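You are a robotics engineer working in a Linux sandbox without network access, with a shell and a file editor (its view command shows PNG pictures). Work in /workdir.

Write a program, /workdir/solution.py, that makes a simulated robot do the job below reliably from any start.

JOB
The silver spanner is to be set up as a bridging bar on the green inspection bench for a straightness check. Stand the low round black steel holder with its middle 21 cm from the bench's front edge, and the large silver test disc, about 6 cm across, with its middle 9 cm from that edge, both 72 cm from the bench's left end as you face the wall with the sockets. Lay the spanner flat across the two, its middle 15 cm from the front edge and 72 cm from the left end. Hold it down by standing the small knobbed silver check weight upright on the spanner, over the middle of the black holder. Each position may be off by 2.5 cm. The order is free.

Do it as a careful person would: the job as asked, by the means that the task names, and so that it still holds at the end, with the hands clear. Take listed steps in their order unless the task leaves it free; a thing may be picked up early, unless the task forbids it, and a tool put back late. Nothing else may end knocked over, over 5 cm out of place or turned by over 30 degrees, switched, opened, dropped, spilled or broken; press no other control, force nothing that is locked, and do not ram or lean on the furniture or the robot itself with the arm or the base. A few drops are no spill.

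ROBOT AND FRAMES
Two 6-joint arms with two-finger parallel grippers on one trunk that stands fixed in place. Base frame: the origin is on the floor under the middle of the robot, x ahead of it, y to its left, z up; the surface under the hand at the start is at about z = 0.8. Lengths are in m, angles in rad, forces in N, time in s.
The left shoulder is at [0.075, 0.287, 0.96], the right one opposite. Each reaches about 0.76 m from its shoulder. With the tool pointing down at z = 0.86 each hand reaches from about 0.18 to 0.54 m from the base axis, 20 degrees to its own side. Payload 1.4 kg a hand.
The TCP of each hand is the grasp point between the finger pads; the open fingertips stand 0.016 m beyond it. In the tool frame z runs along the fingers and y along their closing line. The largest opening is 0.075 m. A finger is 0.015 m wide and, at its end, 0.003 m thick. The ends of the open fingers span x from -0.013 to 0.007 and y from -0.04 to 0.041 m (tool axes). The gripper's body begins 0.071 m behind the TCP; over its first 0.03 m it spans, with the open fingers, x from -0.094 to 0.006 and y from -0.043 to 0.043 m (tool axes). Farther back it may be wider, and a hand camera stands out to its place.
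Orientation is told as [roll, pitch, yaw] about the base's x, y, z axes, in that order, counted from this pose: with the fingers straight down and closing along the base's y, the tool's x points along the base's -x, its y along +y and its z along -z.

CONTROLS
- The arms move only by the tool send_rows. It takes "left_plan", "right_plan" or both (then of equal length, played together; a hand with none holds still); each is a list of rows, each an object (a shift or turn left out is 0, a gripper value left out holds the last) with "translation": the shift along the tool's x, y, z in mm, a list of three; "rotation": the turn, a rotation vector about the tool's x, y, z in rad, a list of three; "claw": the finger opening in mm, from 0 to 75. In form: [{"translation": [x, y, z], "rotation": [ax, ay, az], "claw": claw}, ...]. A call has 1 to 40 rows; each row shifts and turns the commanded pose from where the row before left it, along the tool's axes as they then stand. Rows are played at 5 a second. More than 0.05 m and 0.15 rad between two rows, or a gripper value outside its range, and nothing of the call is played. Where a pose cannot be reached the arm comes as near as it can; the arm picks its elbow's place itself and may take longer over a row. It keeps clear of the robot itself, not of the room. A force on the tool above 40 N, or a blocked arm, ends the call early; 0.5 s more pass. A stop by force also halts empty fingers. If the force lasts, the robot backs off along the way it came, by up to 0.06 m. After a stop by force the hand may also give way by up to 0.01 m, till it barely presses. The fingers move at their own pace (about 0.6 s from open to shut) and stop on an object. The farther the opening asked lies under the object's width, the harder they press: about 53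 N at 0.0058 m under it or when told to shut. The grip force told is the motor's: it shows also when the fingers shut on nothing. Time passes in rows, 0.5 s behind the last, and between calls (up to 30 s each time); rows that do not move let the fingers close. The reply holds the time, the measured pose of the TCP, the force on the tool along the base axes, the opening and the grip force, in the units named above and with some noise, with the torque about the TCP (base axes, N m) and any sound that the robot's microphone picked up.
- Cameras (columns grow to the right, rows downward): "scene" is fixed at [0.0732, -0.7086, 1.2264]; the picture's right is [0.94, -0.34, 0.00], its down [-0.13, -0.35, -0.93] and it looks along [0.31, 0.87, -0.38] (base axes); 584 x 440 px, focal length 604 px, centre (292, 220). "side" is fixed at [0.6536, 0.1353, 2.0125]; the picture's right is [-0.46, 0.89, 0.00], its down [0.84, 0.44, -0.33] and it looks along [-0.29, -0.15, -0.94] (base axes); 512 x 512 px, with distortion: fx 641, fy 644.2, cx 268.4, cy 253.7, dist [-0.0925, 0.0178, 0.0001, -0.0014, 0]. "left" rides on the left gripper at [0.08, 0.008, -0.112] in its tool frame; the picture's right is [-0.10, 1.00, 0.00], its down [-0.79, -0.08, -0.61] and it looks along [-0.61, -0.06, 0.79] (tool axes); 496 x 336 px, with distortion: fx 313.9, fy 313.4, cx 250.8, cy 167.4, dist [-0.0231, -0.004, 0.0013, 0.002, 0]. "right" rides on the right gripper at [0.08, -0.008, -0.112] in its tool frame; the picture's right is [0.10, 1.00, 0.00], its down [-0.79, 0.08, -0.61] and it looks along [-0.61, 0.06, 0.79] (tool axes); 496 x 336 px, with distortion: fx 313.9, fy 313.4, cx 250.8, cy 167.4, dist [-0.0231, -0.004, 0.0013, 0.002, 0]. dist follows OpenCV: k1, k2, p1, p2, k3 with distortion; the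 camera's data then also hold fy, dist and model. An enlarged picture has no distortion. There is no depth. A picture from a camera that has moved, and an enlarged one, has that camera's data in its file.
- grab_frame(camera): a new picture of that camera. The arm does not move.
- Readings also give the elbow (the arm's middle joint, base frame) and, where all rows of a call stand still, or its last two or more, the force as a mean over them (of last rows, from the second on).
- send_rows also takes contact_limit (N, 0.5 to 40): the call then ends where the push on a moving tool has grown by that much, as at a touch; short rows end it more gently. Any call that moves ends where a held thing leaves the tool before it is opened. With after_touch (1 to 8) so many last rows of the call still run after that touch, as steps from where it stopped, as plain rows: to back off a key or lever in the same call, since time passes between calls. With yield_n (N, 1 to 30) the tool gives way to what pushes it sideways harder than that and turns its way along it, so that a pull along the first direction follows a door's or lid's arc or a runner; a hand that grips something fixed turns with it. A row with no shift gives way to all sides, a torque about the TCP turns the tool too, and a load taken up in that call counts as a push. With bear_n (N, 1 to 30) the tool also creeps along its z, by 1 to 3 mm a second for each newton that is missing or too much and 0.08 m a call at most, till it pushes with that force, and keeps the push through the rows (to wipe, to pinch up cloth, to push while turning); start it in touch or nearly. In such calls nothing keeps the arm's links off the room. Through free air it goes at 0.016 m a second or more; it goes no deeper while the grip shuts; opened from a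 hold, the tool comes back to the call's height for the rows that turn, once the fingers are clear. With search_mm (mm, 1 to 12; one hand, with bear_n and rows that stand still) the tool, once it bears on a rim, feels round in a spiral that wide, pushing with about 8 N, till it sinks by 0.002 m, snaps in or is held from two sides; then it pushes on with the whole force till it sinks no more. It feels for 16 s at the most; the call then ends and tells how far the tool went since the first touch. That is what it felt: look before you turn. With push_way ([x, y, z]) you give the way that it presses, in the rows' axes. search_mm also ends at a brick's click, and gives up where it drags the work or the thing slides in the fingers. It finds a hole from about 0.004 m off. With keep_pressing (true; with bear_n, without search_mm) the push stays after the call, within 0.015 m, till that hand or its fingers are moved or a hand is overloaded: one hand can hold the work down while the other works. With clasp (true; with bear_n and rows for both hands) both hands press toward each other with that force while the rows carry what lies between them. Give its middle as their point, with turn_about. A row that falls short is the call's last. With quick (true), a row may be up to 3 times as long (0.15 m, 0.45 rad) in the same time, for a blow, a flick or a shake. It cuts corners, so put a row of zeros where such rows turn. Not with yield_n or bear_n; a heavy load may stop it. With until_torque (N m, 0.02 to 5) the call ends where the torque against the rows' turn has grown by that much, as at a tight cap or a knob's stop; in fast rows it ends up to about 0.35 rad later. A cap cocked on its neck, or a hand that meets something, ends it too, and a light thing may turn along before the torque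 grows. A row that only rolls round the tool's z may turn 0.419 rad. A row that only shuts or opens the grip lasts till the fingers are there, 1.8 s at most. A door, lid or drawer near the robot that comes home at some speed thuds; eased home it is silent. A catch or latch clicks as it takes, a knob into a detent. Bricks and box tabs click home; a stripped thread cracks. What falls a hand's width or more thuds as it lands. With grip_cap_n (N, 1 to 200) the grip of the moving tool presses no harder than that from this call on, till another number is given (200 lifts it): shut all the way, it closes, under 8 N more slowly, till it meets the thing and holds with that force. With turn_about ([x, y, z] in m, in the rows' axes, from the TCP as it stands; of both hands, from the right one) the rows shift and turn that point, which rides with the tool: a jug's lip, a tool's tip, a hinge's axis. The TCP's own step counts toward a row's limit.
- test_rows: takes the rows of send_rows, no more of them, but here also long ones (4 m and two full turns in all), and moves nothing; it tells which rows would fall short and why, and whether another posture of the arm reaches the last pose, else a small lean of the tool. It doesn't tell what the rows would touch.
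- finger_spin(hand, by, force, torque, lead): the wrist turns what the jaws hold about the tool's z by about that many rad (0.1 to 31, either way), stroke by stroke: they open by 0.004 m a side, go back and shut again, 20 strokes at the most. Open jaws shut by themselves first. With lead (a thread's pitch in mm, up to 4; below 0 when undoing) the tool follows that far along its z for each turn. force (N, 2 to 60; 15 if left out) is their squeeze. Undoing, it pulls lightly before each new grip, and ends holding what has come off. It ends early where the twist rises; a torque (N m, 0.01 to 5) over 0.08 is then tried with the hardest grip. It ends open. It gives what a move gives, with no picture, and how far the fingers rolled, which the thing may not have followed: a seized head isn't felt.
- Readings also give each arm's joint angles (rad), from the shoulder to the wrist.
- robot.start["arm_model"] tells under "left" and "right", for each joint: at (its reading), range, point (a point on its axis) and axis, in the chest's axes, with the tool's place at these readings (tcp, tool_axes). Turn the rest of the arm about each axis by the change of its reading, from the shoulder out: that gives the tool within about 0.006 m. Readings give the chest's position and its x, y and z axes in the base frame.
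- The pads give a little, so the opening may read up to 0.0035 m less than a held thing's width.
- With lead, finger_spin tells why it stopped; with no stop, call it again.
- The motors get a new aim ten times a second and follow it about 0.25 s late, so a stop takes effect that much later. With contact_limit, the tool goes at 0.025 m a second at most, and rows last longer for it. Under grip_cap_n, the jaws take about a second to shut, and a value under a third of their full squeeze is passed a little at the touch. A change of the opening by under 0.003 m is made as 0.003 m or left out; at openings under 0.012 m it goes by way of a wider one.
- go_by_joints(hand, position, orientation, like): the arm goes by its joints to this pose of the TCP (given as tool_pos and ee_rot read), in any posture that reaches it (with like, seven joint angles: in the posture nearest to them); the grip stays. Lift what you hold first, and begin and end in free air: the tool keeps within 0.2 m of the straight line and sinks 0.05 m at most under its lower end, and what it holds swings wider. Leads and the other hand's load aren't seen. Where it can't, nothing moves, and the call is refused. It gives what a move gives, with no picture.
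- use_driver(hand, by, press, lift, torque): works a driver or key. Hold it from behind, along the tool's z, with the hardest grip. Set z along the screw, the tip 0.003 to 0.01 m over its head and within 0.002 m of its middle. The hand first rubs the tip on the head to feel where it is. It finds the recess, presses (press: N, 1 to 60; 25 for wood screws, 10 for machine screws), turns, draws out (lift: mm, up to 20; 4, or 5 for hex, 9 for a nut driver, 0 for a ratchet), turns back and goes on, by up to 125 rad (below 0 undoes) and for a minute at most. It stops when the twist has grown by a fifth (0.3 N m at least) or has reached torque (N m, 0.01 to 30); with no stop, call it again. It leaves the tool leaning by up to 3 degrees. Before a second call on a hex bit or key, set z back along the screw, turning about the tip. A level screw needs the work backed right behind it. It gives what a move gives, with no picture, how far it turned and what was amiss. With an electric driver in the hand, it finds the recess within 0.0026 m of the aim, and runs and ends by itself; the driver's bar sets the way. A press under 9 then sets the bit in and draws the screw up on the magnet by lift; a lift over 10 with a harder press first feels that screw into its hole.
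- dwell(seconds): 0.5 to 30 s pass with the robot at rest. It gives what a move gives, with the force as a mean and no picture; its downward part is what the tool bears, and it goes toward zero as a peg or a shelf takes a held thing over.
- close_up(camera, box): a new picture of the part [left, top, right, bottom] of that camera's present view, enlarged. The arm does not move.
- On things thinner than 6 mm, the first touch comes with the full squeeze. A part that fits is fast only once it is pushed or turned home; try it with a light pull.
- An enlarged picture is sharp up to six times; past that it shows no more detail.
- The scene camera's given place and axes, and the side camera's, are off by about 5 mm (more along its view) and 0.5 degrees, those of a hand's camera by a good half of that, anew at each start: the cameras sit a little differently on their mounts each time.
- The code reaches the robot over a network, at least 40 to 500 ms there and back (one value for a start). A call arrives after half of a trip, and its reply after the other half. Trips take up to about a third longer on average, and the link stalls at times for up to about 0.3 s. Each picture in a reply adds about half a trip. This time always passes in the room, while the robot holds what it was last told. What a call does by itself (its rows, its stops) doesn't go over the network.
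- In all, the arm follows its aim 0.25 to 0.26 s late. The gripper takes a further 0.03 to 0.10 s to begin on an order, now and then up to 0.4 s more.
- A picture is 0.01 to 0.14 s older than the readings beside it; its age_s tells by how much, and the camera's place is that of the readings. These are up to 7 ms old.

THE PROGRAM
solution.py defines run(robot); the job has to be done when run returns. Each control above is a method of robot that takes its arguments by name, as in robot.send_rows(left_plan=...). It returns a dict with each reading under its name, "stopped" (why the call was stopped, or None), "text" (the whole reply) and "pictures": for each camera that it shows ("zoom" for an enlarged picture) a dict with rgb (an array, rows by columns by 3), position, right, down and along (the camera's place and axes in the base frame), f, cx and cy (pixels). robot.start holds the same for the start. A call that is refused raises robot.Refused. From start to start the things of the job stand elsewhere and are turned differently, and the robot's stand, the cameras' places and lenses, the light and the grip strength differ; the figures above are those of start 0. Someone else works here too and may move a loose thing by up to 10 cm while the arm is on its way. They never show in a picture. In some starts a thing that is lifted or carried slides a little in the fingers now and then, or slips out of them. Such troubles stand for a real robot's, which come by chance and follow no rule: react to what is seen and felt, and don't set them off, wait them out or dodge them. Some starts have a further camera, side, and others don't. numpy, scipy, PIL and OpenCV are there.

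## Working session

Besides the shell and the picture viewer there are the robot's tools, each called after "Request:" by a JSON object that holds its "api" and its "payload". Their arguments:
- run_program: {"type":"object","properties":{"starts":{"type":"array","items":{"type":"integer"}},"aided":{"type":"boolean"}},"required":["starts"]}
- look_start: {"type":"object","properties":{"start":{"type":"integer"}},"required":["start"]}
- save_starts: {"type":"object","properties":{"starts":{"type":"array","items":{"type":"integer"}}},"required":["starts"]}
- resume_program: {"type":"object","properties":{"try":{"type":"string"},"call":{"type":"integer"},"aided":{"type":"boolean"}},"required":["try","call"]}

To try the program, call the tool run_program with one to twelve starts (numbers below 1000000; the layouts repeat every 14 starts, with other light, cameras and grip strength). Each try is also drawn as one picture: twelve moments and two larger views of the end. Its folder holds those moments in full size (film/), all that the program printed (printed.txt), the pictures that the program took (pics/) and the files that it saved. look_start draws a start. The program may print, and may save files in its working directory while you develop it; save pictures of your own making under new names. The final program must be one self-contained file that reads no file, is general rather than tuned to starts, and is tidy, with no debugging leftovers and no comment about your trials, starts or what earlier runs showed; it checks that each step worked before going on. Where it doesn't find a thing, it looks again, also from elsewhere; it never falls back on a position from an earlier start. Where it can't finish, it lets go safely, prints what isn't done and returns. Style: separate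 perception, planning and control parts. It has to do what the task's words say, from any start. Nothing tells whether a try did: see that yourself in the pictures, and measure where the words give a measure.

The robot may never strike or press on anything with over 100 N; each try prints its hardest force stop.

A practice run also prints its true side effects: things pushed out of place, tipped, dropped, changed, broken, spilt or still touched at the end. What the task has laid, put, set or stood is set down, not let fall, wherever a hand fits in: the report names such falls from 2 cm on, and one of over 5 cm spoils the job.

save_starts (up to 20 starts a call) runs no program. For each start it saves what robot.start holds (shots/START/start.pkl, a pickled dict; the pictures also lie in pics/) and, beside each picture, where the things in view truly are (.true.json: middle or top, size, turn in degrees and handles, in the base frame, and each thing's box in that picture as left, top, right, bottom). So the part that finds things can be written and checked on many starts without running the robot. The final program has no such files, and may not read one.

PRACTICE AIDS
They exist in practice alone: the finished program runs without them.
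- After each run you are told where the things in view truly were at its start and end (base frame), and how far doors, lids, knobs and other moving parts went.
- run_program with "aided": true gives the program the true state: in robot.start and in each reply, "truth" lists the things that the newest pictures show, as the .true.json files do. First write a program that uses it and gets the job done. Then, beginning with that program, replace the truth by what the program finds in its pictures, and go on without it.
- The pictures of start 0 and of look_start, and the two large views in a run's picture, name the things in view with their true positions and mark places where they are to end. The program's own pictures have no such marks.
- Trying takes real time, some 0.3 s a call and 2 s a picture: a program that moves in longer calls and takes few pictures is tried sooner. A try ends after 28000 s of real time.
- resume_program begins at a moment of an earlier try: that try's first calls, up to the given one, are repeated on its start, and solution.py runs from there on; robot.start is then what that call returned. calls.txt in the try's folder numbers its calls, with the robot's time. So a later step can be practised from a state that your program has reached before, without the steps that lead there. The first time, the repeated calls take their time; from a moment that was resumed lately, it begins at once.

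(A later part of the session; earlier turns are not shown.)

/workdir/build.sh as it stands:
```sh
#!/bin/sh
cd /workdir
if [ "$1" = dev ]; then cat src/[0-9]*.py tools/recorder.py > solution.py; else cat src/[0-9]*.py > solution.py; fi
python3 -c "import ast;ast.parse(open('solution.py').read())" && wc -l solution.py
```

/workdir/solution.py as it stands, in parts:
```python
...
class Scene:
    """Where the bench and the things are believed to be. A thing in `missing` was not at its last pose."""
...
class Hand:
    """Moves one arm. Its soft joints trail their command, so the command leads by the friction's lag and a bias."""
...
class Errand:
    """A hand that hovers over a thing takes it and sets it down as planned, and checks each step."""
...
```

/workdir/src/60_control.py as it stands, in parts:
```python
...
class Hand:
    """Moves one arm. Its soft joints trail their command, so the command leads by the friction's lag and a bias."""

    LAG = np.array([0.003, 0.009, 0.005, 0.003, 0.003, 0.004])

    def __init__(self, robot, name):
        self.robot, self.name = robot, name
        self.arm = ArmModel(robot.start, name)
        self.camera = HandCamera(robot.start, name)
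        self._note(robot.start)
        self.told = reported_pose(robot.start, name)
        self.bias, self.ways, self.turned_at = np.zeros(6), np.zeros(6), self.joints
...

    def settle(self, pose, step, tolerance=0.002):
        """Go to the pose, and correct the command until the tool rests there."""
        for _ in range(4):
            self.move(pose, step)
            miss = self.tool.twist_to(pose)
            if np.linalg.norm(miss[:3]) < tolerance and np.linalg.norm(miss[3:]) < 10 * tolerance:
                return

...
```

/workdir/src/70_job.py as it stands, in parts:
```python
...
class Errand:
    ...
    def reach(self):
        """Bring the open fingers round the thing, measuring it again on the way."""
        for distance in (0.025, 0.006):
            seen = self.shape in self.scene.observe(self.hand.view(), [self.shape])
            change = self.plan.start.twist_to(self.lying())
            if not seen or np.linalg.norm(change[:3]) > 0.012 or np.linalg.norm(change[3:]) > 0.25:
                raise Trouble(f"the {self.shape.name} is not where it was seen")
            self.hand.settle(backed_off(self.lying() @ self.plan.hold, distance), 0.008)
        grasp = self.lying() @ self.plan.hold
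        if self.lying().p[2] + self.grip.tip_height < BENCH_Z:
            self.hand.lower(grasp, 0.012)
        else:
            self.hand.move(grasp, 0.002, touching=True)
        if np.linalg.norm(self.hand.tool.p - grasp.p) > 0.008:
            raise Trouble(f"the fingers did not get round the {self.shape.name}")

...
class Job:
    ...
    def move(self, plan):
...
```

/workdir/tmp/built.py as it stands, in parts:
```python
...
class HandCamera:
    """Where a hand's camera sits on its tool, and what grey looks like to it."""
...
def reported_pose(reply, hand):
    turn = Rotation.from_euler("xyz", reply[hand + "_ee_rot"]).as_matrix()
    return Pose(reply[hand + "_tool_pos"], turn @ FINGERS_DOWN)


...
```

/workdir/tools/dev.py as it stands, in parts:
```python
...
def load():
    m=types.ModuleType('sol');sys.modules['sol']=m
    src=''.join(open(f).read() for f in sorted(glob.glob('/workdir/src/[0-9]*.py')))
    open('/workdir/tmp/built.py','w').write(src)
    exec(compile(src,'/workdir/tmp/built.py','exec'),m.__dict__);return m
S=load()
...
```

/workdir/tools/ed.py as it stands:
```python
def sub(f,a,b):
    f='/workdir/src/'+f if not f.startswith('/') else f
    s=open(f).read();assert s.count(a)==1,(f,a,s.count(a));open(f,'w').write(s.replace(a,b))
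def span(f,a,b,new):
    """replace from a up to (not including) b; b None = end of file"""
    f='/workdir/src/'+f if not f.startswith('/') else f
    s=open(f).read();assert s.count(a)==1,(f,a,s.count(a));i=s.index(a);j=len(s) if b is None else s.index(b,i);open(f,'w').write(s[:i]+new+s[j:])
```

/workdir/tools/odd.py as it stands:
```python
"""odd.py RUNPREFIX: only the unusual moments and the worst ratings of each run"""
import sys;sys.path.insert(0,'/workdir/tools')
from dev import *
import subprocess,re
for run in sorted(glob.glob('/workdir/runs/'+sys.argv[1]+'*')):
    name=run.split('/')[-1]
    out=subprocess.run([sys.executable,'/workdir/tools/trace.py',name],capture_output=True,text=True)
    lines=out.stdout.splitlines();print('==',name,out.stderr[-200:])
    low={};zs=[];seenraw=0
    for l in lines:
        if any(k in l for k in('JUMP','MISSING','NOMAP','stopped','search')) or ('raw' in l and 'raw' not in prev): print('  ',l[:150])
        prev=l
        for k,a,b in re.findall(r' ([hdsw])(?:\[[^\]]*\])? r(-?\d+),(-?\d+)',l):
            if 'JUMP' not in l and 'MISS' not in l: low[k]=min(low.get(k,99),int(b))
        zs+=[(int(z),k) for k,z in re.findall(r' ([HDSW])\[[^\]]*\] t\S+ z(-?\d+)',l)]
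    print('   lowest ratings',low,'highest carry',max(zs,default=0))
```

```bash
cd /workdir && PYTHONPATH=tools python3 - <<'E'
from ed import *
sub('60_control.py','LAG = np.array([0.003, 0.009, 0.005, 0.003, 0.003, 0.004])','LAG = np.array([0.003, 0.011, 0.005, 0.004, 0.004, 0.004])')
sub('60_control.py','''    def settle(self, pose, step, tolerance=0.002):
        """Go to the pose, and correct the command until the tool rests there."""
        for _ in range(4):''','''    def settle(self, pose, step, tolerance=0.002, tries=4):
        """Go to the pose, and correct the command until the tool rests there."""
        for _ in range(tries):''')
sub('70_job.py','self.hand.move(grasp, 0.002, touching=True)','self.hand.settle(grasp, 0.002, tolerance=0.003, tries=2)')
E
python3 tools/trace.py 014_start14 145 160; python3 tools/trace.py 014_start17 160 180 -m;  python3 tools/trace.py 014_start19 155 170; python3 tools/odd.py 014
```

```text
146 r check_hold map W[-2 1 0] t0/0 z26 r73,75/0.6
152 r inspect map w[-3 1 -0] r1,2,66/1.0 JUMP23
154 r reach map w[-3 1 -0] r73,73,73/1.0
156 r reach map w[-2 2 -0] r66,66,66/1.0
160 186 r take/grip 1 cmd [0. 0. 0.] got [ 0.  -0.9 -0.7] F [0 1 3] w 23.0 
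161 r check_hold  W[6 -4 -0] t0/0 z0 r52,73/0.6
162 187 r carry/settle 4 cmd [ 4.2  3.9 31.3] got [-1.8 -0.3 22.1] F [-0 -1 -4] w 23.0 
163 r check_hold  W[6 -3 0] t0/1 z22 r58,73/0.6
164 188 r _bad_carry/carry 2 cmd [20.5 17.  -2.5] got [22.4 18.3  2.6] F [-5 -2 -2] w 23.0 
165 r check_hold map W[6 -3 0] t0/0 z25 r64,76/0.6
166 192 r _bad_carry 14 cmd [ 8.4  2.  14.5] got [16.5  3.9 12. ] F [-4 0 -1] w 23.0 
167 193 r _bad_carry/grip 1 cmd [0. 0. 0.] got [ 0.  -0.3  0.4] F [-1 0 0] w 54.9 
168 194 r let_go/grip 1 cmd [0. 0. 0.] got [ 0.  -0.1  0. ] F [-1 1 2] w 54.9 
169 195 r travel/travel 4 cmd [-80.  -20.6  81.2] got [-84.7 -25.2  66.1] F [1 1 -0] w 75.0 
170 r inspect map w[5 -3 -0] r-2,9,59/1.0 JUMP22
171 198 r travel/travel 3 cmd [ 44.2  24.1 -47.8] got [ 49.6  24.8 -37.6] F [0 -1 0] w 54.9 
172 r reach map w[5 -3 -0] r59,59,61/1.0
173 200 r reach/settle 6 cmd [  1.3  -3.3 -45. ] got [  1.2  -1.2 -40. ] F [-1 -0 2] w 54.9 
174 r reach map w[6 -3 -0] r62,62,58/1.0
175 202 r reach/settle 3 cmd [  4.2   1.  -18.8] got [  2.8   0.7 -17.4] F [0 1 3] w 54.9 
176 202 r reach/settle 1 cmd [5.3 1.  0.8] got [ 1.4 -1.8 -2.8] F [-6 -3 0] w 54.9 
177 204 r reach 3 cmd [ 1.3  1.7 -4.5] got [ 2.2  1.1 -4.3] F [-2 -1 -0] w 54.9 
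178 204 r take/grip 1 cmd [0. 0. 0.] got [1.1 0.5 0. ] F [-4 -1 0] w 23.0 
179 r check_hold  W[6 -4 -1] t0/0 z-0 r51,69/0.7
156 r check_hold map W[3 -0 -0] t0/1 z24 r80,82/0.6
162 r inspect map w[2 0 -0] r-10,15,63/1.0 JUMP13
164 r reach map w[2 0 -0] r66,66,67/1.0
166 r reach map w[3 0 -0] r62,63,63/1.0
== 014_start14 
   69 r reach map d[54 70 0] r0,0,92/1.0 MISSING
   73 r inspect map d[-3 1 0] r-0,1,72/1.0 JUMP90
   152 r inspect map w[-3 1 -0] r1,2,66/1.0 JUMP23
   lowest ratings {'h': 53, 'd': 65, 's': 69, 'w': 60} highest carry (42, 'S')
== 014_start17 
   57 r check_hold NOMAP H[13 5 10] t2/2 z14 r69,85/0.8
   69 r reach NOMAP d[2 -1 0] r45,81,82/0.9
   77 92 r carry/settle 4 cmd [ 4.  -0.6 35.5] got [-1.4 -0.4 21.1] F [0 0 -1] w 0.0 stopped in row 4 (right hand): the held thing left the tool; the com
   81 r inspect map d[6 -2 0] r29,73,73/1.0 JUMP10
   170 r inspect map w[5 -3 -0] r-2,9,59/1.0 JUMP22
   186 r check_hold NOMAP W[-4 -5 -11] t1/2 z36 r65,70/0.6
   lowest ratings {'h': 47, 'd': 55, 's': 76, 'w': 49} highest carry (36, 'W')
== 014_start19 
   67 r reach NOMAP d[-1 1 0] r70,84,84/0.8
   77 93 r carry/settle 4 cmd [ 1.1 -0.8 40.2] got [-1.3  0.1 21.4] F [0 0 -0] w 0.0 stopped in row 4 (right hand): the held thing left the tool; the com
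   81 r inspect map d[3 1 0] r29,78,79/1.0 JUMP11
   83 r reach NOMAP d[0 4 0] r46,86,87/0.8
   162 r inspect map w[2 0 -0] r-10,15,63/1.0 JUMP13
   193 r inspect map h[2 1 0] r50,65,68/0.5 d[2 -1 0] r54,54,58/0.9 s[0 -2 1] r63,64,65/1.0 w[1 -0 1] r21,54,38/1.0 JUMP6
   lowest ratings {'h': 61, 'd': 60, 's': 68, 'w': 63} highest carry (43, 'W')
```

```bash
cd /workdir && python3 tools/trace.py 014_start17 38 200 | cut -c1-170; python3 tools/trace.py 014_start19 166 200 -m | cut -c1-170
```

```text
39 r reach map h[8 -1 0] r79,83,84/1.0
44 r reach map h[6 0 0] r48,76,79/1.0
51 r check_hold  H[5 2 0] t0/0 z0 r62,84/0.8
54 r check_hold  H[9 1 2] t0/1 z26 r86,87/0.8
57 r check_hold NOMAP H[13 5 10] t2/2 z14 r69,85/0.8
61 r check_hold  H[4 -0 0] t0/3 z7 r68,85/0.8
67 r inspect map h[4 -3 0] r68,70,70/1.0
69 r reach NOMAP d[2 -1 0] r45,81,82/0.9
71 r reach map d[5 -1 0] r39,78,78/1.0
76 r check_hold  D[6 -0 -0] t1/0 z0 r72,80/0.8
77 92 r carry/settle 4 cmd [ 4.  -0.6 35.5] got [-1.4 -0.4 21.1] F [0 0 -1] w 0.0 stopped in row 4 (right hand): the held thing left the tool; the comma
81 r inspect map d[6 -2 0] r29,73,73/1.0 JUMP10
83 r reach map d[5 -2 0] r80,82,81/1.0
88 r reach map d[5 -2 0] r76,76,75/1.0
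94 r check_hold  D[5 -2 -0] t0/0 z0 r62,51/0.8
98 r check_hold  D[5 -2 1] t1/1 z22 r53,65/0.7
104 r check_hold map D[3 -3 5] t0/2 z27 r0,37/0.7
107 r check_hold  D[3 -4 5] t0/2 z8 r9,34/0.7
111 r check_hold  D[3 -4 5] t0/2 z7 r7,30/0.7
115 r check_hold  D[3 -3 5] t0/2 z6 r4,27/0.7
121 r inspect map d[5 -2 0] r61,73,73/1.0
124 l reach map s[3 -2 0] r84,86,86/0.5
127 l reach map s[3 -2 0] r84,85,85/0.6
132 l check_hold  S[3 -1 0] t0/1 z-0
135 l check_hold  S[3 -3 1] t0/1 z25
142 l check_hold map S[5 -2 2] t1/0 z35
145 l check_hold  S[5 -3 2] t2/0 z26
151 l inspect map h[3 -3 0] r61,61/0.5 d[5 -3 0] r80,80,80/0.9 s[6 -2 1] r76,78,78/1.0
154 r reach map w[6 -4 -0] r54,60,58/1.0
157 r reach map w[6 -4 -0] r62,64,61/1.0
161 r check_hold  W[6 -4 -0] t0/0 z0 r52,73/0.6
163 r check_hold  W[6 -3 0] t0/1 z22 r58,73/0.6
165 r check_hold map W[6 -3 0] t0/0 z25 r64,76/0.6
170 r inspect map w[5 -3 -0] r-2,9,59/1.0 JUMP22
172 r reach map w[5 -3 -0] r59,59,61/1.0
174 r reach map w[6 -3 -0] r62,62,58/1.0
179 r check_hold  W[6 -4 -1] t0/0 z-0 r51,69/0.7
181 r check_hold  W[6 -3 0] t0/0 z23 r67,73/0.6
186 r check_hold NOMAP W[-4 -5 -11] t1/2 z36 r65,70/0.6
188 r check_hold  W[8 -1 1] t0/0 z31 r66,75/0.6
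194 r inspect map h[7 -0 0] r59,47/0.5 d[5 -2 0] r54,55,55/0.9 s[6 -3 1] r71,76,76/0.9 w[4 -2 1] r31,49,40/1.0
166 r reach map w[3 0 -0] r62,63,63/1.0
167 189 r reach/settle 3 cmd [  3.5   2.3 -19.1] got [  1.8   1.8 -20.4] F [-4 -1 2] w 55.0 
168 190 r reach/settle 1 cmd [ 4.1 -0.4  3.7] got [0.7 0.1 0.6] F [-5 -1 0] w 55.0 
169 191 r reach 3 cmd [ 3.7  0.3 -5.1] got [ 5.8  1.5 -4.2] F [2 1 1] w 55.0 
170 192 r take/grip 1 cmd [0. 0. 0.] got [ 0.2 -1.   0. ] F [-1 -0 1] w 23.2 
171 r check_hold  W[4 -1 -1] t1/0 z-0 r68,74/0.7
172 194 r carry/settle 4 cmd [ 3.7  0.7 33.7] got [-1.7 -0.1 17.9] F [-0 -0 -3] w 23.2 
173 195 r carry/settle 1 cmd [1.  1.1 7.1] got [2.5 0.  8.1] F [6 3 -2] w 23.2 
174 r check_hold  W[4 -1 0] t0/1 z26 r82,86/0.7
175 196 r _bad_carry/carry 4 cmd [19.2 -5.5 -8.5] got [20.4 -1.2  2.3] F [3 1 -0] w 23.2 
176 198 r _bad_carry/carry 4 cmd [20.6 39.8 -2.8] got [21.4 35.4 -2.9] F [-8 -3 -1] w 23.2 
177 199 r _bad_carry/carry 3 cmd [18.5 62.  11.6] got [20.8 61.4 14.6] F [-6 -3 -0] w 23.2 
178 r check_hold map W[3 0 -0] t1/1 z43 r81,81/0.7
179 200 r set_down/settle 3 cmd [-3.   0.1 -4.2] got [ -3.8  -0.8 -11.1] F [3 2 -1] w 23.2 
180 r check_hold  W[7 2 5] t0/2 z32 r72,78/0.7
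181 202 r set_down/lower 4 cmd [ -2.3  -0.2 -18.8] got [ 4.2  2.4 -3.6] F [5 2 4] w 23.2 
182 203 r set_down/lower 1 cmd [ 0.   0.1 -3. ] got [-0.1  0.  -0.2] F [9 4 6] w 23.2 
183 204 r set_down/settle 2 cmd [ 0.3  1.  15.5] got [-2.  -0.9  1. ] F [0 -1 -1] w 23.2 
184 204 r set_down/settle 1 cmd [-2.6 -1.2  9.5] got [-2.9 -0.8  0.2] F [1 0 -2] w 23.2 
185 205 r set_down/settle 1 cmd [2.9 0.7 5.8] got [-0.7  0.3  5.9] F [12 6 -0] w 23.2 
186 206 r set_down/settle 1 cmd [ 0.6 -1.  -5.5] got [ 0.1 -0.8 -4.2] F [2 2 -1] w 23.2 
187 r check_hold  W[7 1 6] t0/2 z31 r72,78/0.7
188 207 r set_down/lower 3 cmd [ -0.7  -0.6 -17.9] got [ 1.1  0.6 -2.6] F [-2 -1 2] w 23.2 
189 208 r set_down/lower 1 cmd [ 0.   0.1 -3. ] got [ 1.6 -0.2  0.2] F [-7 -3 3] w 23.2 
190 209 r let_go/grip 1 cmd [0. 0. 0.] got [ 0.5  0.9 -3.5] F [0 0 0] w 55.2 
191 210 r let_go 4 cmd [-3.   0.5 57.7] got [-4.8 -1.5 41.6] F [-3 -2 -4] w 55.2 
192 212 r travel/travel 4 cmd [-129.9  -16.1    9.9] got [-121.8  -19.8   33.5] F [9 5 1] w 75.0 
193 r inspect map h[2 1 0] r50,65,68/0.5 d[2 -1 0] r54,54,58/0.9 s[0 -2 1] r63,64,65/1.0 w[1 -0 1] r21,54,38/1.0 JUMP6
194 216 r travel/travel 11 cmd [-132.2 -343.9   50.9] got [-162.2 -319.9   65.4] F [6 -2 2] w 75.0 
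```

```bash
cd /workdir && cat src/20_views.py src/25_map.py
```

```text
# ----------------------------------------------------------------------------
# Perception: pictures
# ----------------------------------------------------------------------------

def blurred(image, sigma):
    return cv2.GaussianBlur(image, (0, 0), sigma)


def masked_blur(image, mask, sigma):
    return blurred(image * mask, sigma) / (blurred(mask, sigma) + 1e-5)


def shrunk(mask, pixels):
    return cv2.erode(mask.astype(np.uint8), np.ones((2 * pixels + 1,) * 2, np.uint8)) > 0


def framed(shape, margin):
    return np.pad(np.ones((shape[0] - 2 * margin, shape[1] - 2 * margin), bool), margin)


def sample(image, pixels):
    """Bilinear samples at pixels [..., 2]; 0 outside the image."""
    flat = pixels.reshape(-1, 2).astype(np.float32)
    count, width = len(flat), 1024
    flat = np.vstack([flat, np.zeros((-count % width, 2), np.float32)])
    values = cv2.remap(image, flat.reshape(-1, width, 2), None, cv2.INTER_LINEAR)
    return values.reshape((-1,) + image.shape[2:])[:count].reshape(pixels.shape[:-1] + image.shape[2:])


class HandCamera:
    """Where a hand's camera sits on its tool, and what grey looks like to it."""

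    def __init__(self, start, hand):
        picture = start["pictures"][hand]
        eye = Pose(picture["position"], nearest_rotation([picture[axis] for axis in ("right", "down", "along")]))
        self.mount = reported_pose(start, hand).inverse() @ eye
        self.grey = np.ones(3, np.float32)


def reported_pose(reply, hand):
    turn = Rotation.from_euler("xyz", reply[hand + "_ee_rot"]).as_matrix()
    return Pose(reply[hand + "_tool_pos"], turn @ FINGERS_DOWN)


def reported_joints(reply, hand):
    return np.array(reply[hand + "_joint angles"])[MOVING_JOINTS]


class View:
    """A hand camera's picture without distortion, and the pose of the tool that took it."""

    def __init__(self, picture, hand, camera, arm, reply):
        self.hand, self.camera, self.arm = hand, camera, arm
        self.K = np.array([[picture["f"], 0, picture["cx"] - 0.5],
                           [0, picture.get("fy", picture["f"]), picture["cy"] - 0.5], [0, 0, 1.0]])
        self.rgb = np.ascontiguousarray(picture["rgb"], np.uint8)
        self.inside = np.ones(self.rgb.shape[:2], bool)
        if "dist" in picture:
            maps = cv2.initUndistortRectifyMap(self.K, np.array(picture["dist"], float), None, self.K,
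                                               self.rgb.shape[1::-1], cv2.CV_32FC1)
            self.inside = cv2.remap(self.inside.astype(np.uint8), *maps, cv2.INTER_NEAREST) > 0
            self.rgb = cv2.remap(self.rgb, *maps, cv2.INTER_CUBIC, borderMode=cv2.BORDER_REPLICATE)
        self.read = reported_pose(reply, hand)
        self.basis = arm.error_basis(reported_joints(reply, hand))
        self.opening = reply[hand + "_width"]
        self.residue = np.zeros(6)

    @property
    def tool(self):
        return self.read.twisted(self.basis @ self.arm.terms + self.residue)

    @property
    def eye(self):
        return self.tool @ self.camera.mount

    def project(self, points, eye=None):
        seen = (eye or self.eye).local(points) @ self.K.T
        return seen[..., :2] / np.maximum(seen[..., 2:], 1e-3)

    def on_plane(self, pixels, z=BENCH_Z):
        eye = self.eye
        rays = np.concatenate([pixels, np.ones(pixels.shape[:-1] + (1,))], -1) @ (eye.R @ np.linalg.inv(self.K)).T
        return eye.p + rays * (z - eye.p[2]) / np.minimum(rays[..., 2:], -1e-3)

    def outline_mask(self, bodies, eye):
        """The pixels covered by convex bodies, each given by its corners."""
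        mask = np.zeros(self.rgb.shape[:2], np.uint8)
        for corners in bodies:
            pixels = np.clip(self.project(corners, eye), -5000, 5000)
            cv2.fillConvexPoly(mask, cv2.convexHull(np.round(pixels).astype(np.int32)), 1)
        return mask > 0

    def gripper_mask(self):
        bodies = [finger_corners(self.opening, 1), finger_corners(self.opening, -1), body_corners(self.opening)]
        return self.outline_mask(bodies, self.camera.mount)

    def clear(self, margin=3):
        """The pixels that show the room and not the gripper."""
        return shrunk(self.inside & ~self.gripper_mask(), margin)

    def colours(self, sigma=0.8):
        """Log brightness, greenness and redness (both 0 for grey things) of each pixel."""
        logs = np.log(blurred(self.rgb.astype(np.float32), sigma) / self.camera.grey + 6)
        return logs.mean(2), logs[..., 1] - 0.5 * (logs[..., 0] + logs[..., 2]), logs[..., 0] - logs[..., 2]

    def bench_mask(self):
        """The pixels with the muted green of the bench."""
        brightness, greenness, _ = self.colours(1.2)
        return (greenness > 0.085) & (greenness < 0.42) & (brightness > 3.5)


def fingertip_pixel(green, expected):
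    """The top of the finger's outline near the expected pixel, in a picture of greenness."""
    half, scale = 32, 4
    u, v = np.round(expected).astype(int)
    window = blurred(green, 0.6)[v - half:v + half, u - half:u + half]
    window = cv2.resize(window, None, fx=scale, fy=scale, interpolation=cv2.INTER_CUBIC)
    labels, _ = ndimage.label(window < 0.5 * np.median(window[:half * scale]))
    at_foot = labels[-1][labels[-1] > 0]
    if not len(at_foot):
        return None
    rows, columns = np.nonzero(labels == np.bincount(at_foot).argmax())
    if rows.min() == 0:
        return None
    top = np.array([columns[rows < rows.min() + 2 * scale].mean() + 0.5, rows.min()])
    return top / scale - 0.5 + [u - half, v - half]


def calibrate_camera(camera, views):
    """Find the camera's colour cast, and its true place on the tool, from the open fingers."""
    view = views[0]
    stack = np.array([each.rgb for each in views], np.float32)
    grey = np.median(stack.mean(0)[shrunk(view.gripper_mask(), 14)], axis=0)
    camera.grey = (grey / grey.mean()).astype(np.float32)
    stack /= camera.grey
    green = np.percentile(stack[..., 1] - 0.5 * (stack[..., 0] + stack[..., 2]), (50, 65, 80), axis=0).mean(0)
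    tips = np.array([[0.006, side * (FULL_OPENING / 2 + 0.0019), 0.0156] for side in (-1, 1)])
    seen = [fingertip_pixel(green.astype(np.float32), pixel) for pixel in view.project(tips, camera.mount)]
    if any(pixel is None for pixel in seen):
        return False
    fit = optimize.least_squares(lambda shift: (view.project(tips, camera.mount.shifted(shift)) - seen).ravel(),
                                 np.zeros(3), x_scale=0.001)
    if np.abs(fit.fun).max() > 3 or np.linalg.norm(fit.x) > 0.016:
        return False
    camera.mount = camera.mount.shifted(fit.x)
    return True


# ----------------------------------------------------------------------------
# Perception: a map of the bench's scratches calibrates the arms
# ----------------------------------------------------------------------------

class Sheet:
    """The fine texture of the bench top on a level grid of 1 mm; cell (i, j) lies at origin + (i, j) mm."""

    PATCH = 22

    def __init__(self, origin, texture, weight):
        self.origin, self.texture, self.weight = np.array(origin, int), texture, weight
        self._corners = None

    @classmethod
    def of(cls, view, hidden=None, reach=0.52):
        usable = view.clear() & shrunk(view.bench_mask(), 3)
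        if hidden is not None:
            usable &= ~hidden
        eye = view.eye
        spots = view.on_plane(np.argwhere(usable[::6, ::6])[:, ::-1] * 6.0)
        spots = spots[np.linalg.norm(spots - eye.p, axis=1) < reach]
        if len(spots) < 20:
            return cls((0, 0), np.zeros((8, 8), np.float32), np.zeros((8, 8), np.float32))
        origin = np.floor(spots[:, :2].min(0) * 1000) - 5
        rows, columns = (spots[:, :2].max(0) * 1000 - origin + 5).astype(int)
        corner = np.array([origin[0] / 1000, origin[1] / 1000, BENCH_Z]) - eye.p
        warp = view.K @ eye.R.T @ np.column_stack([[0, 0.001, 0], [0.001, 0, 0], corner])
        finest = view.K[0, 0] * 0.001 / np.median(np.linalg.norm(spots - eye.p, axis=1))
        source = np.dstack([view.colours(max(0.3, 0.35 * finest))[0], usable.astype(np.float32)])
        flat = cv2.warpPerspective(source, warp, (int(columns), int(rows)),
                                   flags=cv2.INTER_LINEAR | cv2.WARP_INVERSE_MAP)
        xs, ys = corner[0] + 0.001 * np.arange(rows)[:, None], corner[1] + 0.001 * np.arange(columns)
        distance = np.sqrt(xs ** 2 + ys ** 2 + corner[2] ** 2)
        mask = ((flat[..., 1] > 0.99) & (distance < reach)).astype(np.float32)
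        texture = masked_blur(flat[..., 0], mask, 1.0) - masked_blur(flat[..., 0], mask, 3.0)
        weight = mask * (0.3 / np.maximum(distance, 0.25)) ** 3
        return cls(origin, np.clip(texture, -0.025, 0.025) * mask, weight.astype(np.float32))

    @classmethod
    def mosaic(cls, sheets):
        sheets = [sheet for sheet in sheets if sheet.weight.any()]
        origin = np.min([sheet.origin for sheet in sheets], 0)
        size = np.max([sheet.origin + sheet.texture.shape for sheet in sheets], 0) - origin
        texture, weight = np.zeros(size, np.float32), np.zeros(size, np.float32)
        for sheet in sheets:
            (i, j), (rows, columns) = sheet.origin - origin, sheet.texture.shape
            texture[i:i + rows, j:j + columns] += sheet.texture * sheet.weight
            weight[i:i + rows, j:j + columns] += sheet.weight
        return cls(origin, texture / (weight + 1e-6), weight)

    def window(self, image, centre, half):
        low = centre - self.origin - half
        high = low + 2 * half + 1
        start, end = np.maximum(low, 0), np.minimum(high, image.shape)
        out = np.zeros((2 * half + 1,) * 2, np.float32)
        if (end > start).all():
            out[start[0] - low[0]:end[0] - low[0], start[1] - low[1]:end[1] - low[1]] = \
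                image[start[0]:end[0], start[1]:end[1]]
        return out

    def covers(self, cell):
        i, j = cell - self.origin
        return 0 <= i < self.weight.shape[0] and 0 <= j < self.weight.shape[1] and self.weight[i, j] > 0

    def corners(self):
        """Well spread cells round which the texture fixes both directions."""
        if self._corners is None:
            allowed = cv2.blur((self.weight > 0).astype(np.float32), (2 * self.PATCH,) * 2,
                               borderType=cv2.BORDER_CONSTANT) > 0.65
            found = cv2.goodFeaturesToTrack(blurred(self.texture, 0.8), 90, 0.01, 20,
                                            mask=allowed.astype(np.uint8), blockSize=self.PATCH + 8)
            self._corners = [] if found is None else list(found[:, 0, ::-1].astype(int) + self.origin)
        return self._corners

    def match(self, other, radius):
        """Places here and in the other sheet (m) that show the same scratches, and their weights."""
        here, there, weights = [], [], []
        for cell in self.corners():
            if not other.covers(cell):
                continue
            patch = self.window(self.texture, cell, self.PATCH)
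            area = other.window(other.texture, cell, self.PATCH + radius)
            scores = cv2.matchTemplate(area, patch, cv2.TM_CCORR_NORMED)
            i, j = np.unravel_index(scores.argmax(), scores.shape)
            if scores[i, j] < 0.38 or min(i, j) < 1 or max(i, j) >= 2 * radius:
                continue
            s = scores[i - 1:i + 2, j - 1:j + 2].astype(float)
            mixed = (s[0, 2] + s[2, 0] - s[0, 0] - s[2, 2]) / 4
            curve = np.array([[2 * s[1, 1] - s[0, 1] - s[2, 1], mixed], [mixed, 2 * s[1, 1] - s[1, 0] - s[1, 2]]])
            if np.linalg.eigvalsh(curve)[0] < 0.012:
                continue
            peak = np.array([i, j]) - radius + np.linalg.solve(curve, [s[2, 1] - s[0, 1], s[1, 2] - s[1, 0]]) / 2
            here.append(cell)
            there.append(cell + peak)
            weights.append(np.linalg.cholesky(curve).T * 3000 / np.sqrt(1.15 - s[1, 1]))
        if len(here) < 5:
            return None
        here, there = np.array(here, float), np.array(there)
        _, agreeing = cv2.estimateAffine2D(here, there, ransacReprojThreshold=1.2 + 0.07 * radius)
        if agreeing is None or agreeing.sum() < (7 if radius > 12 else 5):
            return None
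        keep = agreeing[:, 0] > 0
        lift = lambda cells: np.column_stack([cells[keep] / 1000, np.full(keep.sum(), BENCH_Z)])
        return lift(here), lift(there), np.array(weights)[keep]


@dataclass
class Ties:
    """Pixels of a view that show the same spots as pixels of another view, or as places on the map."""
    view: View
    pixels: np.ndarray
    other: View
    targets: np.ndarray
    weights: np.ndarray


def spot_motion(view, spots):
    """How the spots where a view's rays meet the bench move with a twist of its tool."""
    rays, arms = spots - view.eye.p, spots - view.tool.p
    along_bench = np.zeros((len(spots), 2, 3))
    along_bench[:, 0, 0] = along_bench[:, 1, 1] = 1
    along_bench[:, :, 2] = -rays[:, :2] / rays[:, 2:]
    return np.concatenate([along_bench, np.cross(arms[:, None], along_bench)], axis=2)


def adjust(views, all_ties, steps=5):
    """Fit the arms' error terms, and a small residue for each view, to the ties."""
    arms = list(dict.fromkeys(view.arm for view in views))
    count = len(ArmModel.TERM_SPREAD)
    first = count * len(arms)
    columns = {view: np.r_[count * arms.index(view.arm) + np.arange(count), first + 6 * k + np.arange(6)]
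               for k, view in enumerate(views)}
    spreads = [ArmModel.TERM_SPREAD] * len(arms) + [np.repeat([0.0012, 0.005], 3)] * len(views)
    prior = np.diag(np.concatenate(spreads) ** -2.0)
    for view in views:
        where = columns[view][:count]
        prior[np.ix_(where, where)] += view.basis[:3].T @ view.basis[:3] / 0.015 ** 2
    for step in range(steps):
        state = np.concatenate([arm.terms for arm in arms] + [view.residue for view in views])
        normal, gradient = prior.copy(), prior @ state
        for ties in all_ties:
            spots = ties.view.on_plane(ties.pixels)
            targets = ties.other.on_plane(ties.targets) if ties.other else ties.targets
            miss = np.einsum("nij,nj->ni", ties.weights, (spots - targets)[:, :2])
            trust = 1 / np.sqrt(1 + (miss ** 2).sum(1) / (4.0 * 3 ** (steps - 1 - step)))
            sides = [(ties.view, 1)] + ([(ties.other, -1)] if ties.other else [])
            rows = np.concatenate([sign * spot_motion(view, spots) @ np.hstack([view.basis, np.eye(6)])
                                   for view, sign in sides], axis=2)
            rows = (trust[:, None, None] * ties.weights @ rows).reshape(2 * len(spots), -1)
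            where = np.concatenate([columns[view] for view, _ in sides])
            np.add.at(normal, np.ix_(where, where), rows.T @ rows)
            np.add.at(gradient, where, rows.T @ (trust[:, None] * miss).ravel())
        state = state - np.linalg.solve(normal, gradient)
        for k, arm in enumerate(arms):
            arm.terms = state[count * k:count * (k + 1)]
        for k, view in enumerate(views):
            view.residue = state[first + 6 * k:first + 6 * (k + 1)]


class BenchMap:
    """Built from the survey's views; later views are placed on it and keep the arms' models true."""

    def __init__(self, views):
        for radius in (40, 30, 12, 5):
            sheets = [Sheet.of(view) for view in views]
            all_ties = []
            for (view, sheet), (other, other_sheet) in itertools.combinations(zip(views, sheets), 2):
                found = sheet.match(other_sheet, radius)
                if found:
                    all_ties.append(Ties(view, view.project(found[0]), other, other.project(found[1]), found[2]))
            adjust(views, all_ties)
        self.sheet = Sheet.mosaic([Sheet.of(view) for view in views])
        self.ties = {hand: [] for hand in HANDS}
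        for view in views:
            self.ties[view.hand] += self._tie(view, 4)

    def _tie(self, view, radius, hidden=None):
        found = Sheet.of(view, hidden).match(self.sheet, radius)
        return [Ties(view, view.project(found[0]), None, found[1], found[2])] if found else []

    def place(self, view, hidden=None):
        """Refine the view's pose on the map; tells whether its scratches were recognised."""
        earlier, newest = self.ties[view.hand], []
        for radius in (20, 6):
            newest = self._tie(view, radius, hidden) or newest
            if newest:
                adjust([ties.view for ties in earlier + newest], earlier + newest, steps=3)
        earlier += newest
        view.arm.residue = view.residue
        return bool(newest)
```

```bash
cd /workdir && cat > tmp/t26.py <<'E'
import sys;sys.path.insert(0,'/workdir/tools')
from dev import *
for run in sorted(glob.glob('/workdir/runs/'+sys.argv[1])):
    d=pickle.load(open(run+'/calls.pkl','rb'));L=d['log'];out=[];gaps=[];ages=[]
    for i,e in enumerate(L):
        if e['call']=='grab_frame' and L[i-1]['call']=='send_rows':
            h=e['kw']['camera'];a,b=L[i-1]['reply'],e['reply'];dp=(np.array(b[h+'_tool_pos'])-a[h+'_tool_pos'])*1000
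            out.append((np.linalg.norm(dp),i+1,dp.round(0),b['pictures'][h].get('age_s')));gaps.append(b['t']-a['t']);ages.append(b['pictures'][h].get('age_s',0))
    v=np.array([o[0] for o in out]);out.sort(key=lambda o:-o[0])
    print(run.split('/')[-1][4:].ljust(8),'gap %.2f age %.2f med %.1f p90 %.1f'%(np.median(gaps),np.median(ages),np.median(v),np.percentile(v,90)),*['%d:%s'%(o[1],o[2]) for o in out[:4]])
E
python3 tmp/t26.py '01[1-4]_*'; python3 tmp/t21.py 014_start17 52 62;python3 tmp/t21.py 014_start17 181 190;python3 tmp/t21.py 014_start19 175 183
```

```text
52 r carry/settle 4 dc [-10. -42. -70. 100.  -8. -11.] dq [ -4.   0. -65. 113.  -7.  -7.] c-q [ -3. -37.  -8. -17.   2.  -6.] F [ 6.  3. -3.]
53 r carry/settle 2 dc [ -3. -14.  -9. -25.   2.  -1.] dq [ -1.  -7. -29.   1.   1.   0.] c-q [ -4. -44.  12. -42.   3.  -7.] F [ 1.  0. -3.]
55 r _bad_carry/carry 3 dc [  70. -262.  507. -243.   -2.   -6.] dq [  65. -297.  538. -280.   -4.  -10.] c-q [  1.  -9. -19.  -5.   6.  -3.] F [ 4.  2. -3.]
56 r _bad_carry/carry 3 dc [  62. -109.  212.  -72.   10.   16.] dq [ 60. -91. 214. -56.   7.  11.] c-q [  3. -27. -21. -21.   9.   2.] F [ 4.  2. -4.]
58 r set_down/settle 2 dc [  3.   1.  40. -79.  -9.   0.] dq [  4.  -1.  18. -69.   0.   2.] c-q [  2. -25.   1. -32.  -0.   1.] F [ 3.  2. -2.]
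59 r set_down/settle 2 dc [ -1.   2.  22. -10.  -3.  -2.] dq [ 0. -2. 24. -9. -9. -1.] c-q [  0. -21.  -1. -33.   5.   0.] F [ 0. -1. -2.]
60 r set_down/settle 1 dc [-1. 22. -2. -2. 11. -0.] dq [ -1.   0.   8. -11.   7.   0.] c-q [ -0.   0. -11. -24.   9.  -0.] F [-0.  1. -0.]
182 r _bad_carry/carry 4 dc [-13.  39. -39.  12.  -9. -42.] dq [-14.  26. -46.  22. -11. -37.] c-q [ -5. -13. -10. -10.   4.  -9.] F [-4. -2. -2.]
183 r _bad_carry/carry 4 dc [  19.  109. -155.   36.    0.   -3.] dq [  15.  107. -151.   29.    1.   -4.] c-q [ -1. -12. -14.  -2.   3.  -8.] F [-6. -4. -2.]
184 r _bad_carry/carry 4 dc [  30.  207. -328.  126.   11.   25.] dq [  27.  201. -323.  125.    1.   15.] c-q [  3.  -6. -19.  -1.  13.   2.] F [-6. -4. -0.]
185 r _bad_carry/carry 4 dc [  38.  345. -648.  305.    9.   19.] dq [  42.  353. -663.  320.   12.   23.] c-q [ -0. -13.  -4. -17.  11.  -2.] F [-3. -3. -1.]
187 r set_down/settle 1 dc [ -9. -23.  35. -36. -12. -12.] dq [ -5.  -3.  26. -33.  -8.  -9.] c-q [ -5. -34.   4. -19.   7.  -6.] F [ 4.  3. -2.]
189 r set_down/lower 3 dc [  1.   3.  29. -32.   9.  13.] dq [  1.  -9.  44. -46.   3.   6.] c-q [ -4. -22. -12.  -5.  13.   1.] F [4. 3. 0.]
175 r _bad_carry/carry 4 dc [ -19.   95. -126.   49.   17.   22.] dq [ -11.   70. -126.   53.   13.   17.] c-q [ -8. -22.  -5.  -8.  11.   3.] F [ 3.  1. -0.]
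176 r _bad_carry/carry 4 dc [  69.  141. -235.  100.   35.  102.] dq [  61.  133. -219.   91.   32.  102.] c-q [ -1. -14. -20.   1.  14.   3.] F [-8. -3. -1.]
177 r _bad_carry/carry 3 dc [ 103.  239. -490.  260.   48.  128.] dq [ 100.  237. -498.  268.   40.  131.] c-q [  3. -12. -12.  -7.  22.  -0.] F [-6. -3. -0.]
179 r set_down/settle 3 dc [  5. -24.  64. -40.   7.  -1.] dq [  3.  -9.  60. -38.   5.   1.] c-q [  4. -26.  -9.  -9.  24.  -2.] F [ 3.  2. -1.]
181 r set_down/lower 4 dc [  1.  22.  30. -33.   2.  -2.] dq [  3.   3.  11. -32.   7.   0.] c-q [  2.  -7.  11. -10.  19.  -4.] F [5. 2. 4.]
182 r set_down/lower 1 dc [ -0.   1.  10. -11.  -0.  -0.] dq [ 0. -3.  6. -4.  0.  0.] c-q [  2.  -4.  15. -17.  19.  -4.] F [9. 4. 6.]Traceback (most recent call last):
  File "/workdir/tmp/t26.py", line 7, in <module>
    h=e['kw']['camera'];a,b=L[i-1]['reply'],e['reply'];dp=(np.array(b[h+'_tool_pos'])-a[h+'_tool_pos'])*1000
                                                                    ~^^^^^^^^^^^^^^^
KeyError: 'left_tool_pos'
```

```bash
cd /workdir && python3 - <<'E'
import sys;sys.path.insert(0,'/workdir/tools')
from dev import *
d=pickle.load(open('runs/014_start17/calls.pkl','rb'));L=d['log']
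e=L[56];print(e['reply'].keys());print(e['reply']['text']);print({k:(v if k!='rgb' else v.shape) for k,v in e['reply']['pictures']['right'].items()})
print(L[55]['reply']['text']);print(L[55]['reply'].get('pictures',{}).keys())
for run in sorted(glob.glob('/workdir/runs/01[1-4]_*')):
    d=pickle.load(open(run+'/calls.pkl','rb'));L=d['log'];out=[];ages=[];st=d['start']
    mounts={h:S.HandCamera(st,h).mount for h in S.HANDS}
    for i,e in enumerate(L):
        if e['call']=='grab_frame' and L[i-1]['call']=='send_rows':
            h=e['kw']['camera'];a,b=L[i-1]['reply'],e['reply']['pictures'][h];dp=(np.array(b['position'])-(S.reported_pose(a,h)@mounts[h]).p)*1000
            out.append((np.linalg.norm(dp),i+1,dp.round(0)));ages.append(b.get('age_s',0))
    v=np.array([o[0] for o in out]);out.sort(key=lambda o:-o[0])
    print(run.split('/')[-1][4:].ljust(8),'age %.2f med %.1f p90 %.1f'%(np.median(ages),np.median(v),np.percentile(v,90)),*['%d:%s'%(o[1],o[2]) for o in out[:4]])
E
```

```text
dict_keys(['stopped', 'text', 'taken', 'truth', 'pictures'])
taken
{'position': array([ 0.4, -0.1,  0.9]), 'right': array([-0.4,  0.9, -0.1]), 'down': array([0.4, 0.3, 0.9]), 'along': array([ 0.9,  0.3, -0.4]), 'f': 313.9, 'cx': 250.8, 'cy': 167.4, 'fy': 313.4, 'dist': array([-0., -0.,  0.,  0.,  0.]), 'model': 'radial', 'age_s': 0.039, 'rgb': (336, 496, 3)}
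t: 69.5
left_tool_pos: [0.2989, 0.5401, 0.9792]
left_ee_rot: [-0.002, 0.002, 0.525]
left_ft_force: [-1.7, -1.2, -0.6]
left_ft_torque: [0.01, -0.01, -0.04]
left_width: 0.075
left_grip_force: 0.0
left_joint angles: [-0.757, 0.431, 0.0, 1.302, 1.41, 1.571, -0.234]
left_elbow: [0.1548, 0.3901, 1.2001]
right_tool_pos: [0.4926, -0.0695, 0.8298]
right_ee_rot: [-0.113, -0.461, 0.354]
right_ft_force: [4.2, 2.3, -4.1]
right_ft_torque: [-0.08, 0.14, 0.06]
right_width: 0.0465
right_grip_force: 52.2
right_joint angles: [0.541, 0.721, 0.0, 1.471, 0.515, 1.766, 0.169]
right_elbow: [0.2269, -0.2, 1.158]
right joints allow a turn about the tool's z of: [1.92, -2.269]
chest position: [-0.0001, 0.0001, 0.96]
chest axes: [[1.0, 0.0, 0.0], [0.0, 1.0, 0.0], [0.0, 0.0, 1.0]]
dict_keys([])
start0   age 0.04 med 0.4 p90 0.8 33:[-1.  1.  0.] 13:[ 1.  0. -1.] 29:[-0.  1.  1.] 119:[-1. -0.  0.]
start2   age 0.03 med 0.4 p90 0.7 9:[-2.  0.  0.] 123:[1. 0. 0.] 29:[1. 1. 0.] 146:[-1. -0.  1.]
start5   age 0.11 med 0.6 p90 1.0 68:[-0. -1.  1.] 71:[-0. -0.  1.] 56:[-0.  1.  1.] 80:[-0. -0.  1.]
start6   age 0.04 med 0.4 p90 1.0 141:[1. 1. 1.] 94:[-0. -1. -0.] 33:[-0.  1. -0.] 104:[ 1. -0.  1.]
start3   age 0.03 med 0.5 p90 0.8 160:[2. 1. 2.] 9:[-1. -0.  0.] 119:[-0. -0.  1.] 148:[ 0.  1. -0.]
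start4   age 0.04 med 0.4 p90 0.8 40:[ 1. -0.  1.] 155:[-0. -1. -1.] 89:[-0. -0. -1.] 35:[-0. -0. -1.]
start7   age 0.03 med 0.4 p90 0.8 29:[ 1.  0. -0.] 31:[ 0. -1.  0.] 121:[-1. -1. -0.] 33:[-1.  1.  0.]
start8   age 0.03 med 0.6 p90 1.0 23:[ 0.  1. -0.] 56:[-1. -0. -1.] 70:[-1.  0. -1.] 126:[ 0.  0. -1.]
start9   age 0.03 med 0.5 p90 0.8 15:[-0.  1.  0.] 40:[-1. -1.  0.] 57:[-1. -1. -1.] 70:[-1.  0. -0.]
start10  age 0.04 med 0.5 p90 0.9 66:[0. 1. 0.] 83:[-0.  1.  1.] 9:[-1.  0. -1.] 53:[-1. -0.  0.]
start11  age 0.09 med 0.5 p90 0.9 141:[-1.  1. -1.] 50:[-1. -1.  1.] 43:[-1.  0. -1.] 144:[-0.  1. -0.]
start12  age 0.03 med 0.4 p90 0.8 58:[-1. -1. -0.] 110:[-1. -1. -0.] 23:[ 1. -0. -0.] 70:[-0.  1.  0.]
start13  age 0.04 med 0.4 p90 0.7 25:[-2. -1. -1.] 109:[ 0. -0. -1.] 5:[ 1. -0. -1.] 33:[ 0. -0.  1.]
start14  age 0.03 med 0.6 p90 1.1 7:[ 0.  1. -0.] 152:[-1. -1. -0.] 13:[1. 0. 0.] 132:[-1. -0. -1.]
start17  age 0.04 med 0.4 p90 0.8 57:[-2. -1. -1.] 170:[-2. -1. -0.] 186:[1. 0. 1.] 81:[ 1. -0.  1.]
start19  age 0.04 med 0.3 p90 0.7 178:[1. 1. 1.] 174:[-0.  1.  0.] 35:[-0.  1. -0.] 53:[-0.  1.  0.]
```

```bash
cd /workdir && ./build.sh dev && cat >> solution.py <<'E'

_observe = Scene.observe
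_follow = Hand.follow
_ch = Errand.check_hold
def _series(self):
    if _sys._getframe(1).f_code.co_name == 'carry' and self.hand.robot.log[-1]['where'][-4] == 'carry':
        name = {'holder': 'threaded bolt holder', 'disc': 'hardness test block', 'spanner': 'spanner', 'weight': 'check weight'}[self.shape.name]
        out = []
        for k in range(9):
            r = self.hand.robot.grab_frame(camera=self.hand.name)
            c = [t['centre'] for t in r['truth'] if t['name'] == name]
            if c: out.append((np.array(c[0]), r['pictures'][self.hand.name]['position'], r['taken']))
        print(self.shape.name, out[0][2], self.hand.reply['t'])
        print('  true', *[(1000 * (o[0] - out[-1][0])).round().astype(int) for o in out])
        print('  read', *[(1000 * (o[1] - out[-1][1])).round().astype(int) for o in out])
        t = self.hand.robot.dwell(seconds=0.5)['t']
        print('  took', t - 0.5 - self.hand.reply['t'])
    return _ch(self)
Errand.check_hold = _series
E
```

```text
1862 solution.py
```

Request:
{"api": "run_program", "payload": {"starts": [17], "aided": true}}

```text
start 17: the program ran to its end; ended at 199 s after 208 calls; force stops 0; side effects: none; picture: runs/015_start17/film.png
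truly, at the start (base frame, m): threaded bolt holder middle [0.596, -0.083, 0.809], turned -167.0 degrees; inspection bench front top [0.42, -0.05, 0.8], turned -90.0 degrees; hardness test block middle [0.593, -0.188, 0.807], turned -79.0 degrees; spanner middle [0.404, 0.188, 0.804], turned 0.0 degrees; check weight middle [0.34, -0.179, 0.818], turned 78.0 degrees; m-twenty-four gauged nut middle [0.68, -0.145, 0.855], turned -90.0 degrees; m-twenty gauged nut middle [0.68, -0.07, 0.854], turned -90.0 degrees; sorting tray middle [0.67, -0.34, 0.815], turned -90.0 degrees; m-sixteen gauged nut middle [0.68, 0.005, 0.853], turned -90.0 degrees
truly, at the end (base frame, m): threaded bolt holder middle [0.492, -0.052, 0.809], turned -152.0 degrees; inspection bench front top [0.42, -0.05, 0.8], turned -90.0 degrees; hardness test block middle [0.374, -0.047, 0.807], turned -37.0 degrees; spanner middle [0.424, -0.05, 0.82], turned -2.0 degrees; check weight middle [0.49, -0.05, 0.841], turned 87.0 degrees; m-sixteen hex nut middle [0.664, 0.53, 0.81], turned -54.0 degrees; m-sixteen hex nut middle [0.664, 0.468, 0.81], turned -67.0 degrees; m-sixteen hex nut middle [0.664, 0.592, 0.81], turned -38.0 degrees; bare steel zero plate middle [0.652, 0.365, 0.807], turned -83.0 degrees
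truly, parts that move: torque wrench head turns from 0 (shut) to 14 (open) degrees: 0 at the start, 0 to 0 on the way, 0 at the end; coating thickness gauge zero button slides from 0 (shut) to 4 (open) mm: -0 at the start, -0 to -0 on the way, -0 at the end; coating thickness gauge power switch turns from 0 (shut) to 90 (open) degrees: 0 at the start, 0 to 0 on the way, 0 at the end; torque checker clear button slides from 0 (shut) to 4 (open) mm: -0 at the start, -0 to -0 on the way, -0 at the end; torque checker power switch turns from 0 (shut) to 90 (open) degrees: 0 at the start, 0 to 0 on the way, 0 at the end; torque checker hexagon turns from 0 (shut) to 12 (open) degrees: 0 at the start, 0 to 0 on the way, 0 at the end
the right arm did not finish a move: stopped in row 1 (right hand): the held thing left the tool; the commanded pose is now the measured one; looking again
holder  81.8
  true [0 0 0] [0 0 0] [0 0 0] [0 0 0] [0 0 0] [0 0 0] [0 0 0] [0 0 0] [0 0 0]
  read [0 0 0] [0 0 0] [0 0 0] [0 0 0] [0 0 0] [0 0 0] [0 0 0] [0 0 0] [0 0 0]
  took 1.6000000000000085
disc  113.8
  true [0 0 0] [0 0 0] [0 0 0] [0 0 0] [0 0 0] [0 0 0] [0 0 0] [0 0 0] [0 0 0]
  read [0 0 0] [0 0 0] [0 0 0] [0 0 0] [0 0 0] [0 0 0] [0 0 0] [0 0 0] [0 0 0]
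  took 1.6000000000000085
spanner  148.8
  true [0 0 0] [0 0 0] [0 0 0] [0 0 0] [0 0 0] [0 0 0] [0 0 0] [0 0 0] [0 0 0]
  read [0 0 0] [0 0 0] [0 0 0] [0 0 0] [0 0 0] [0 0 0] [0 0 0] [0 0 0] [0 0 0]
  took 1.5
weight  183.4
  true [6 4 8] [6 4 7] [3 2 4] [0 0 1] [0 0 0] [0 0 0] [0 0 0] [0 0 0] [0 0 0]
  read [0 0 0] [2 1 2] [2 1 2] [0 0 0] [0 0 0] [0 0 0] [0 0 0] [0 0 0] [0 0 0]
  took 1.5999999999999943
The bridging bar is set up.
```

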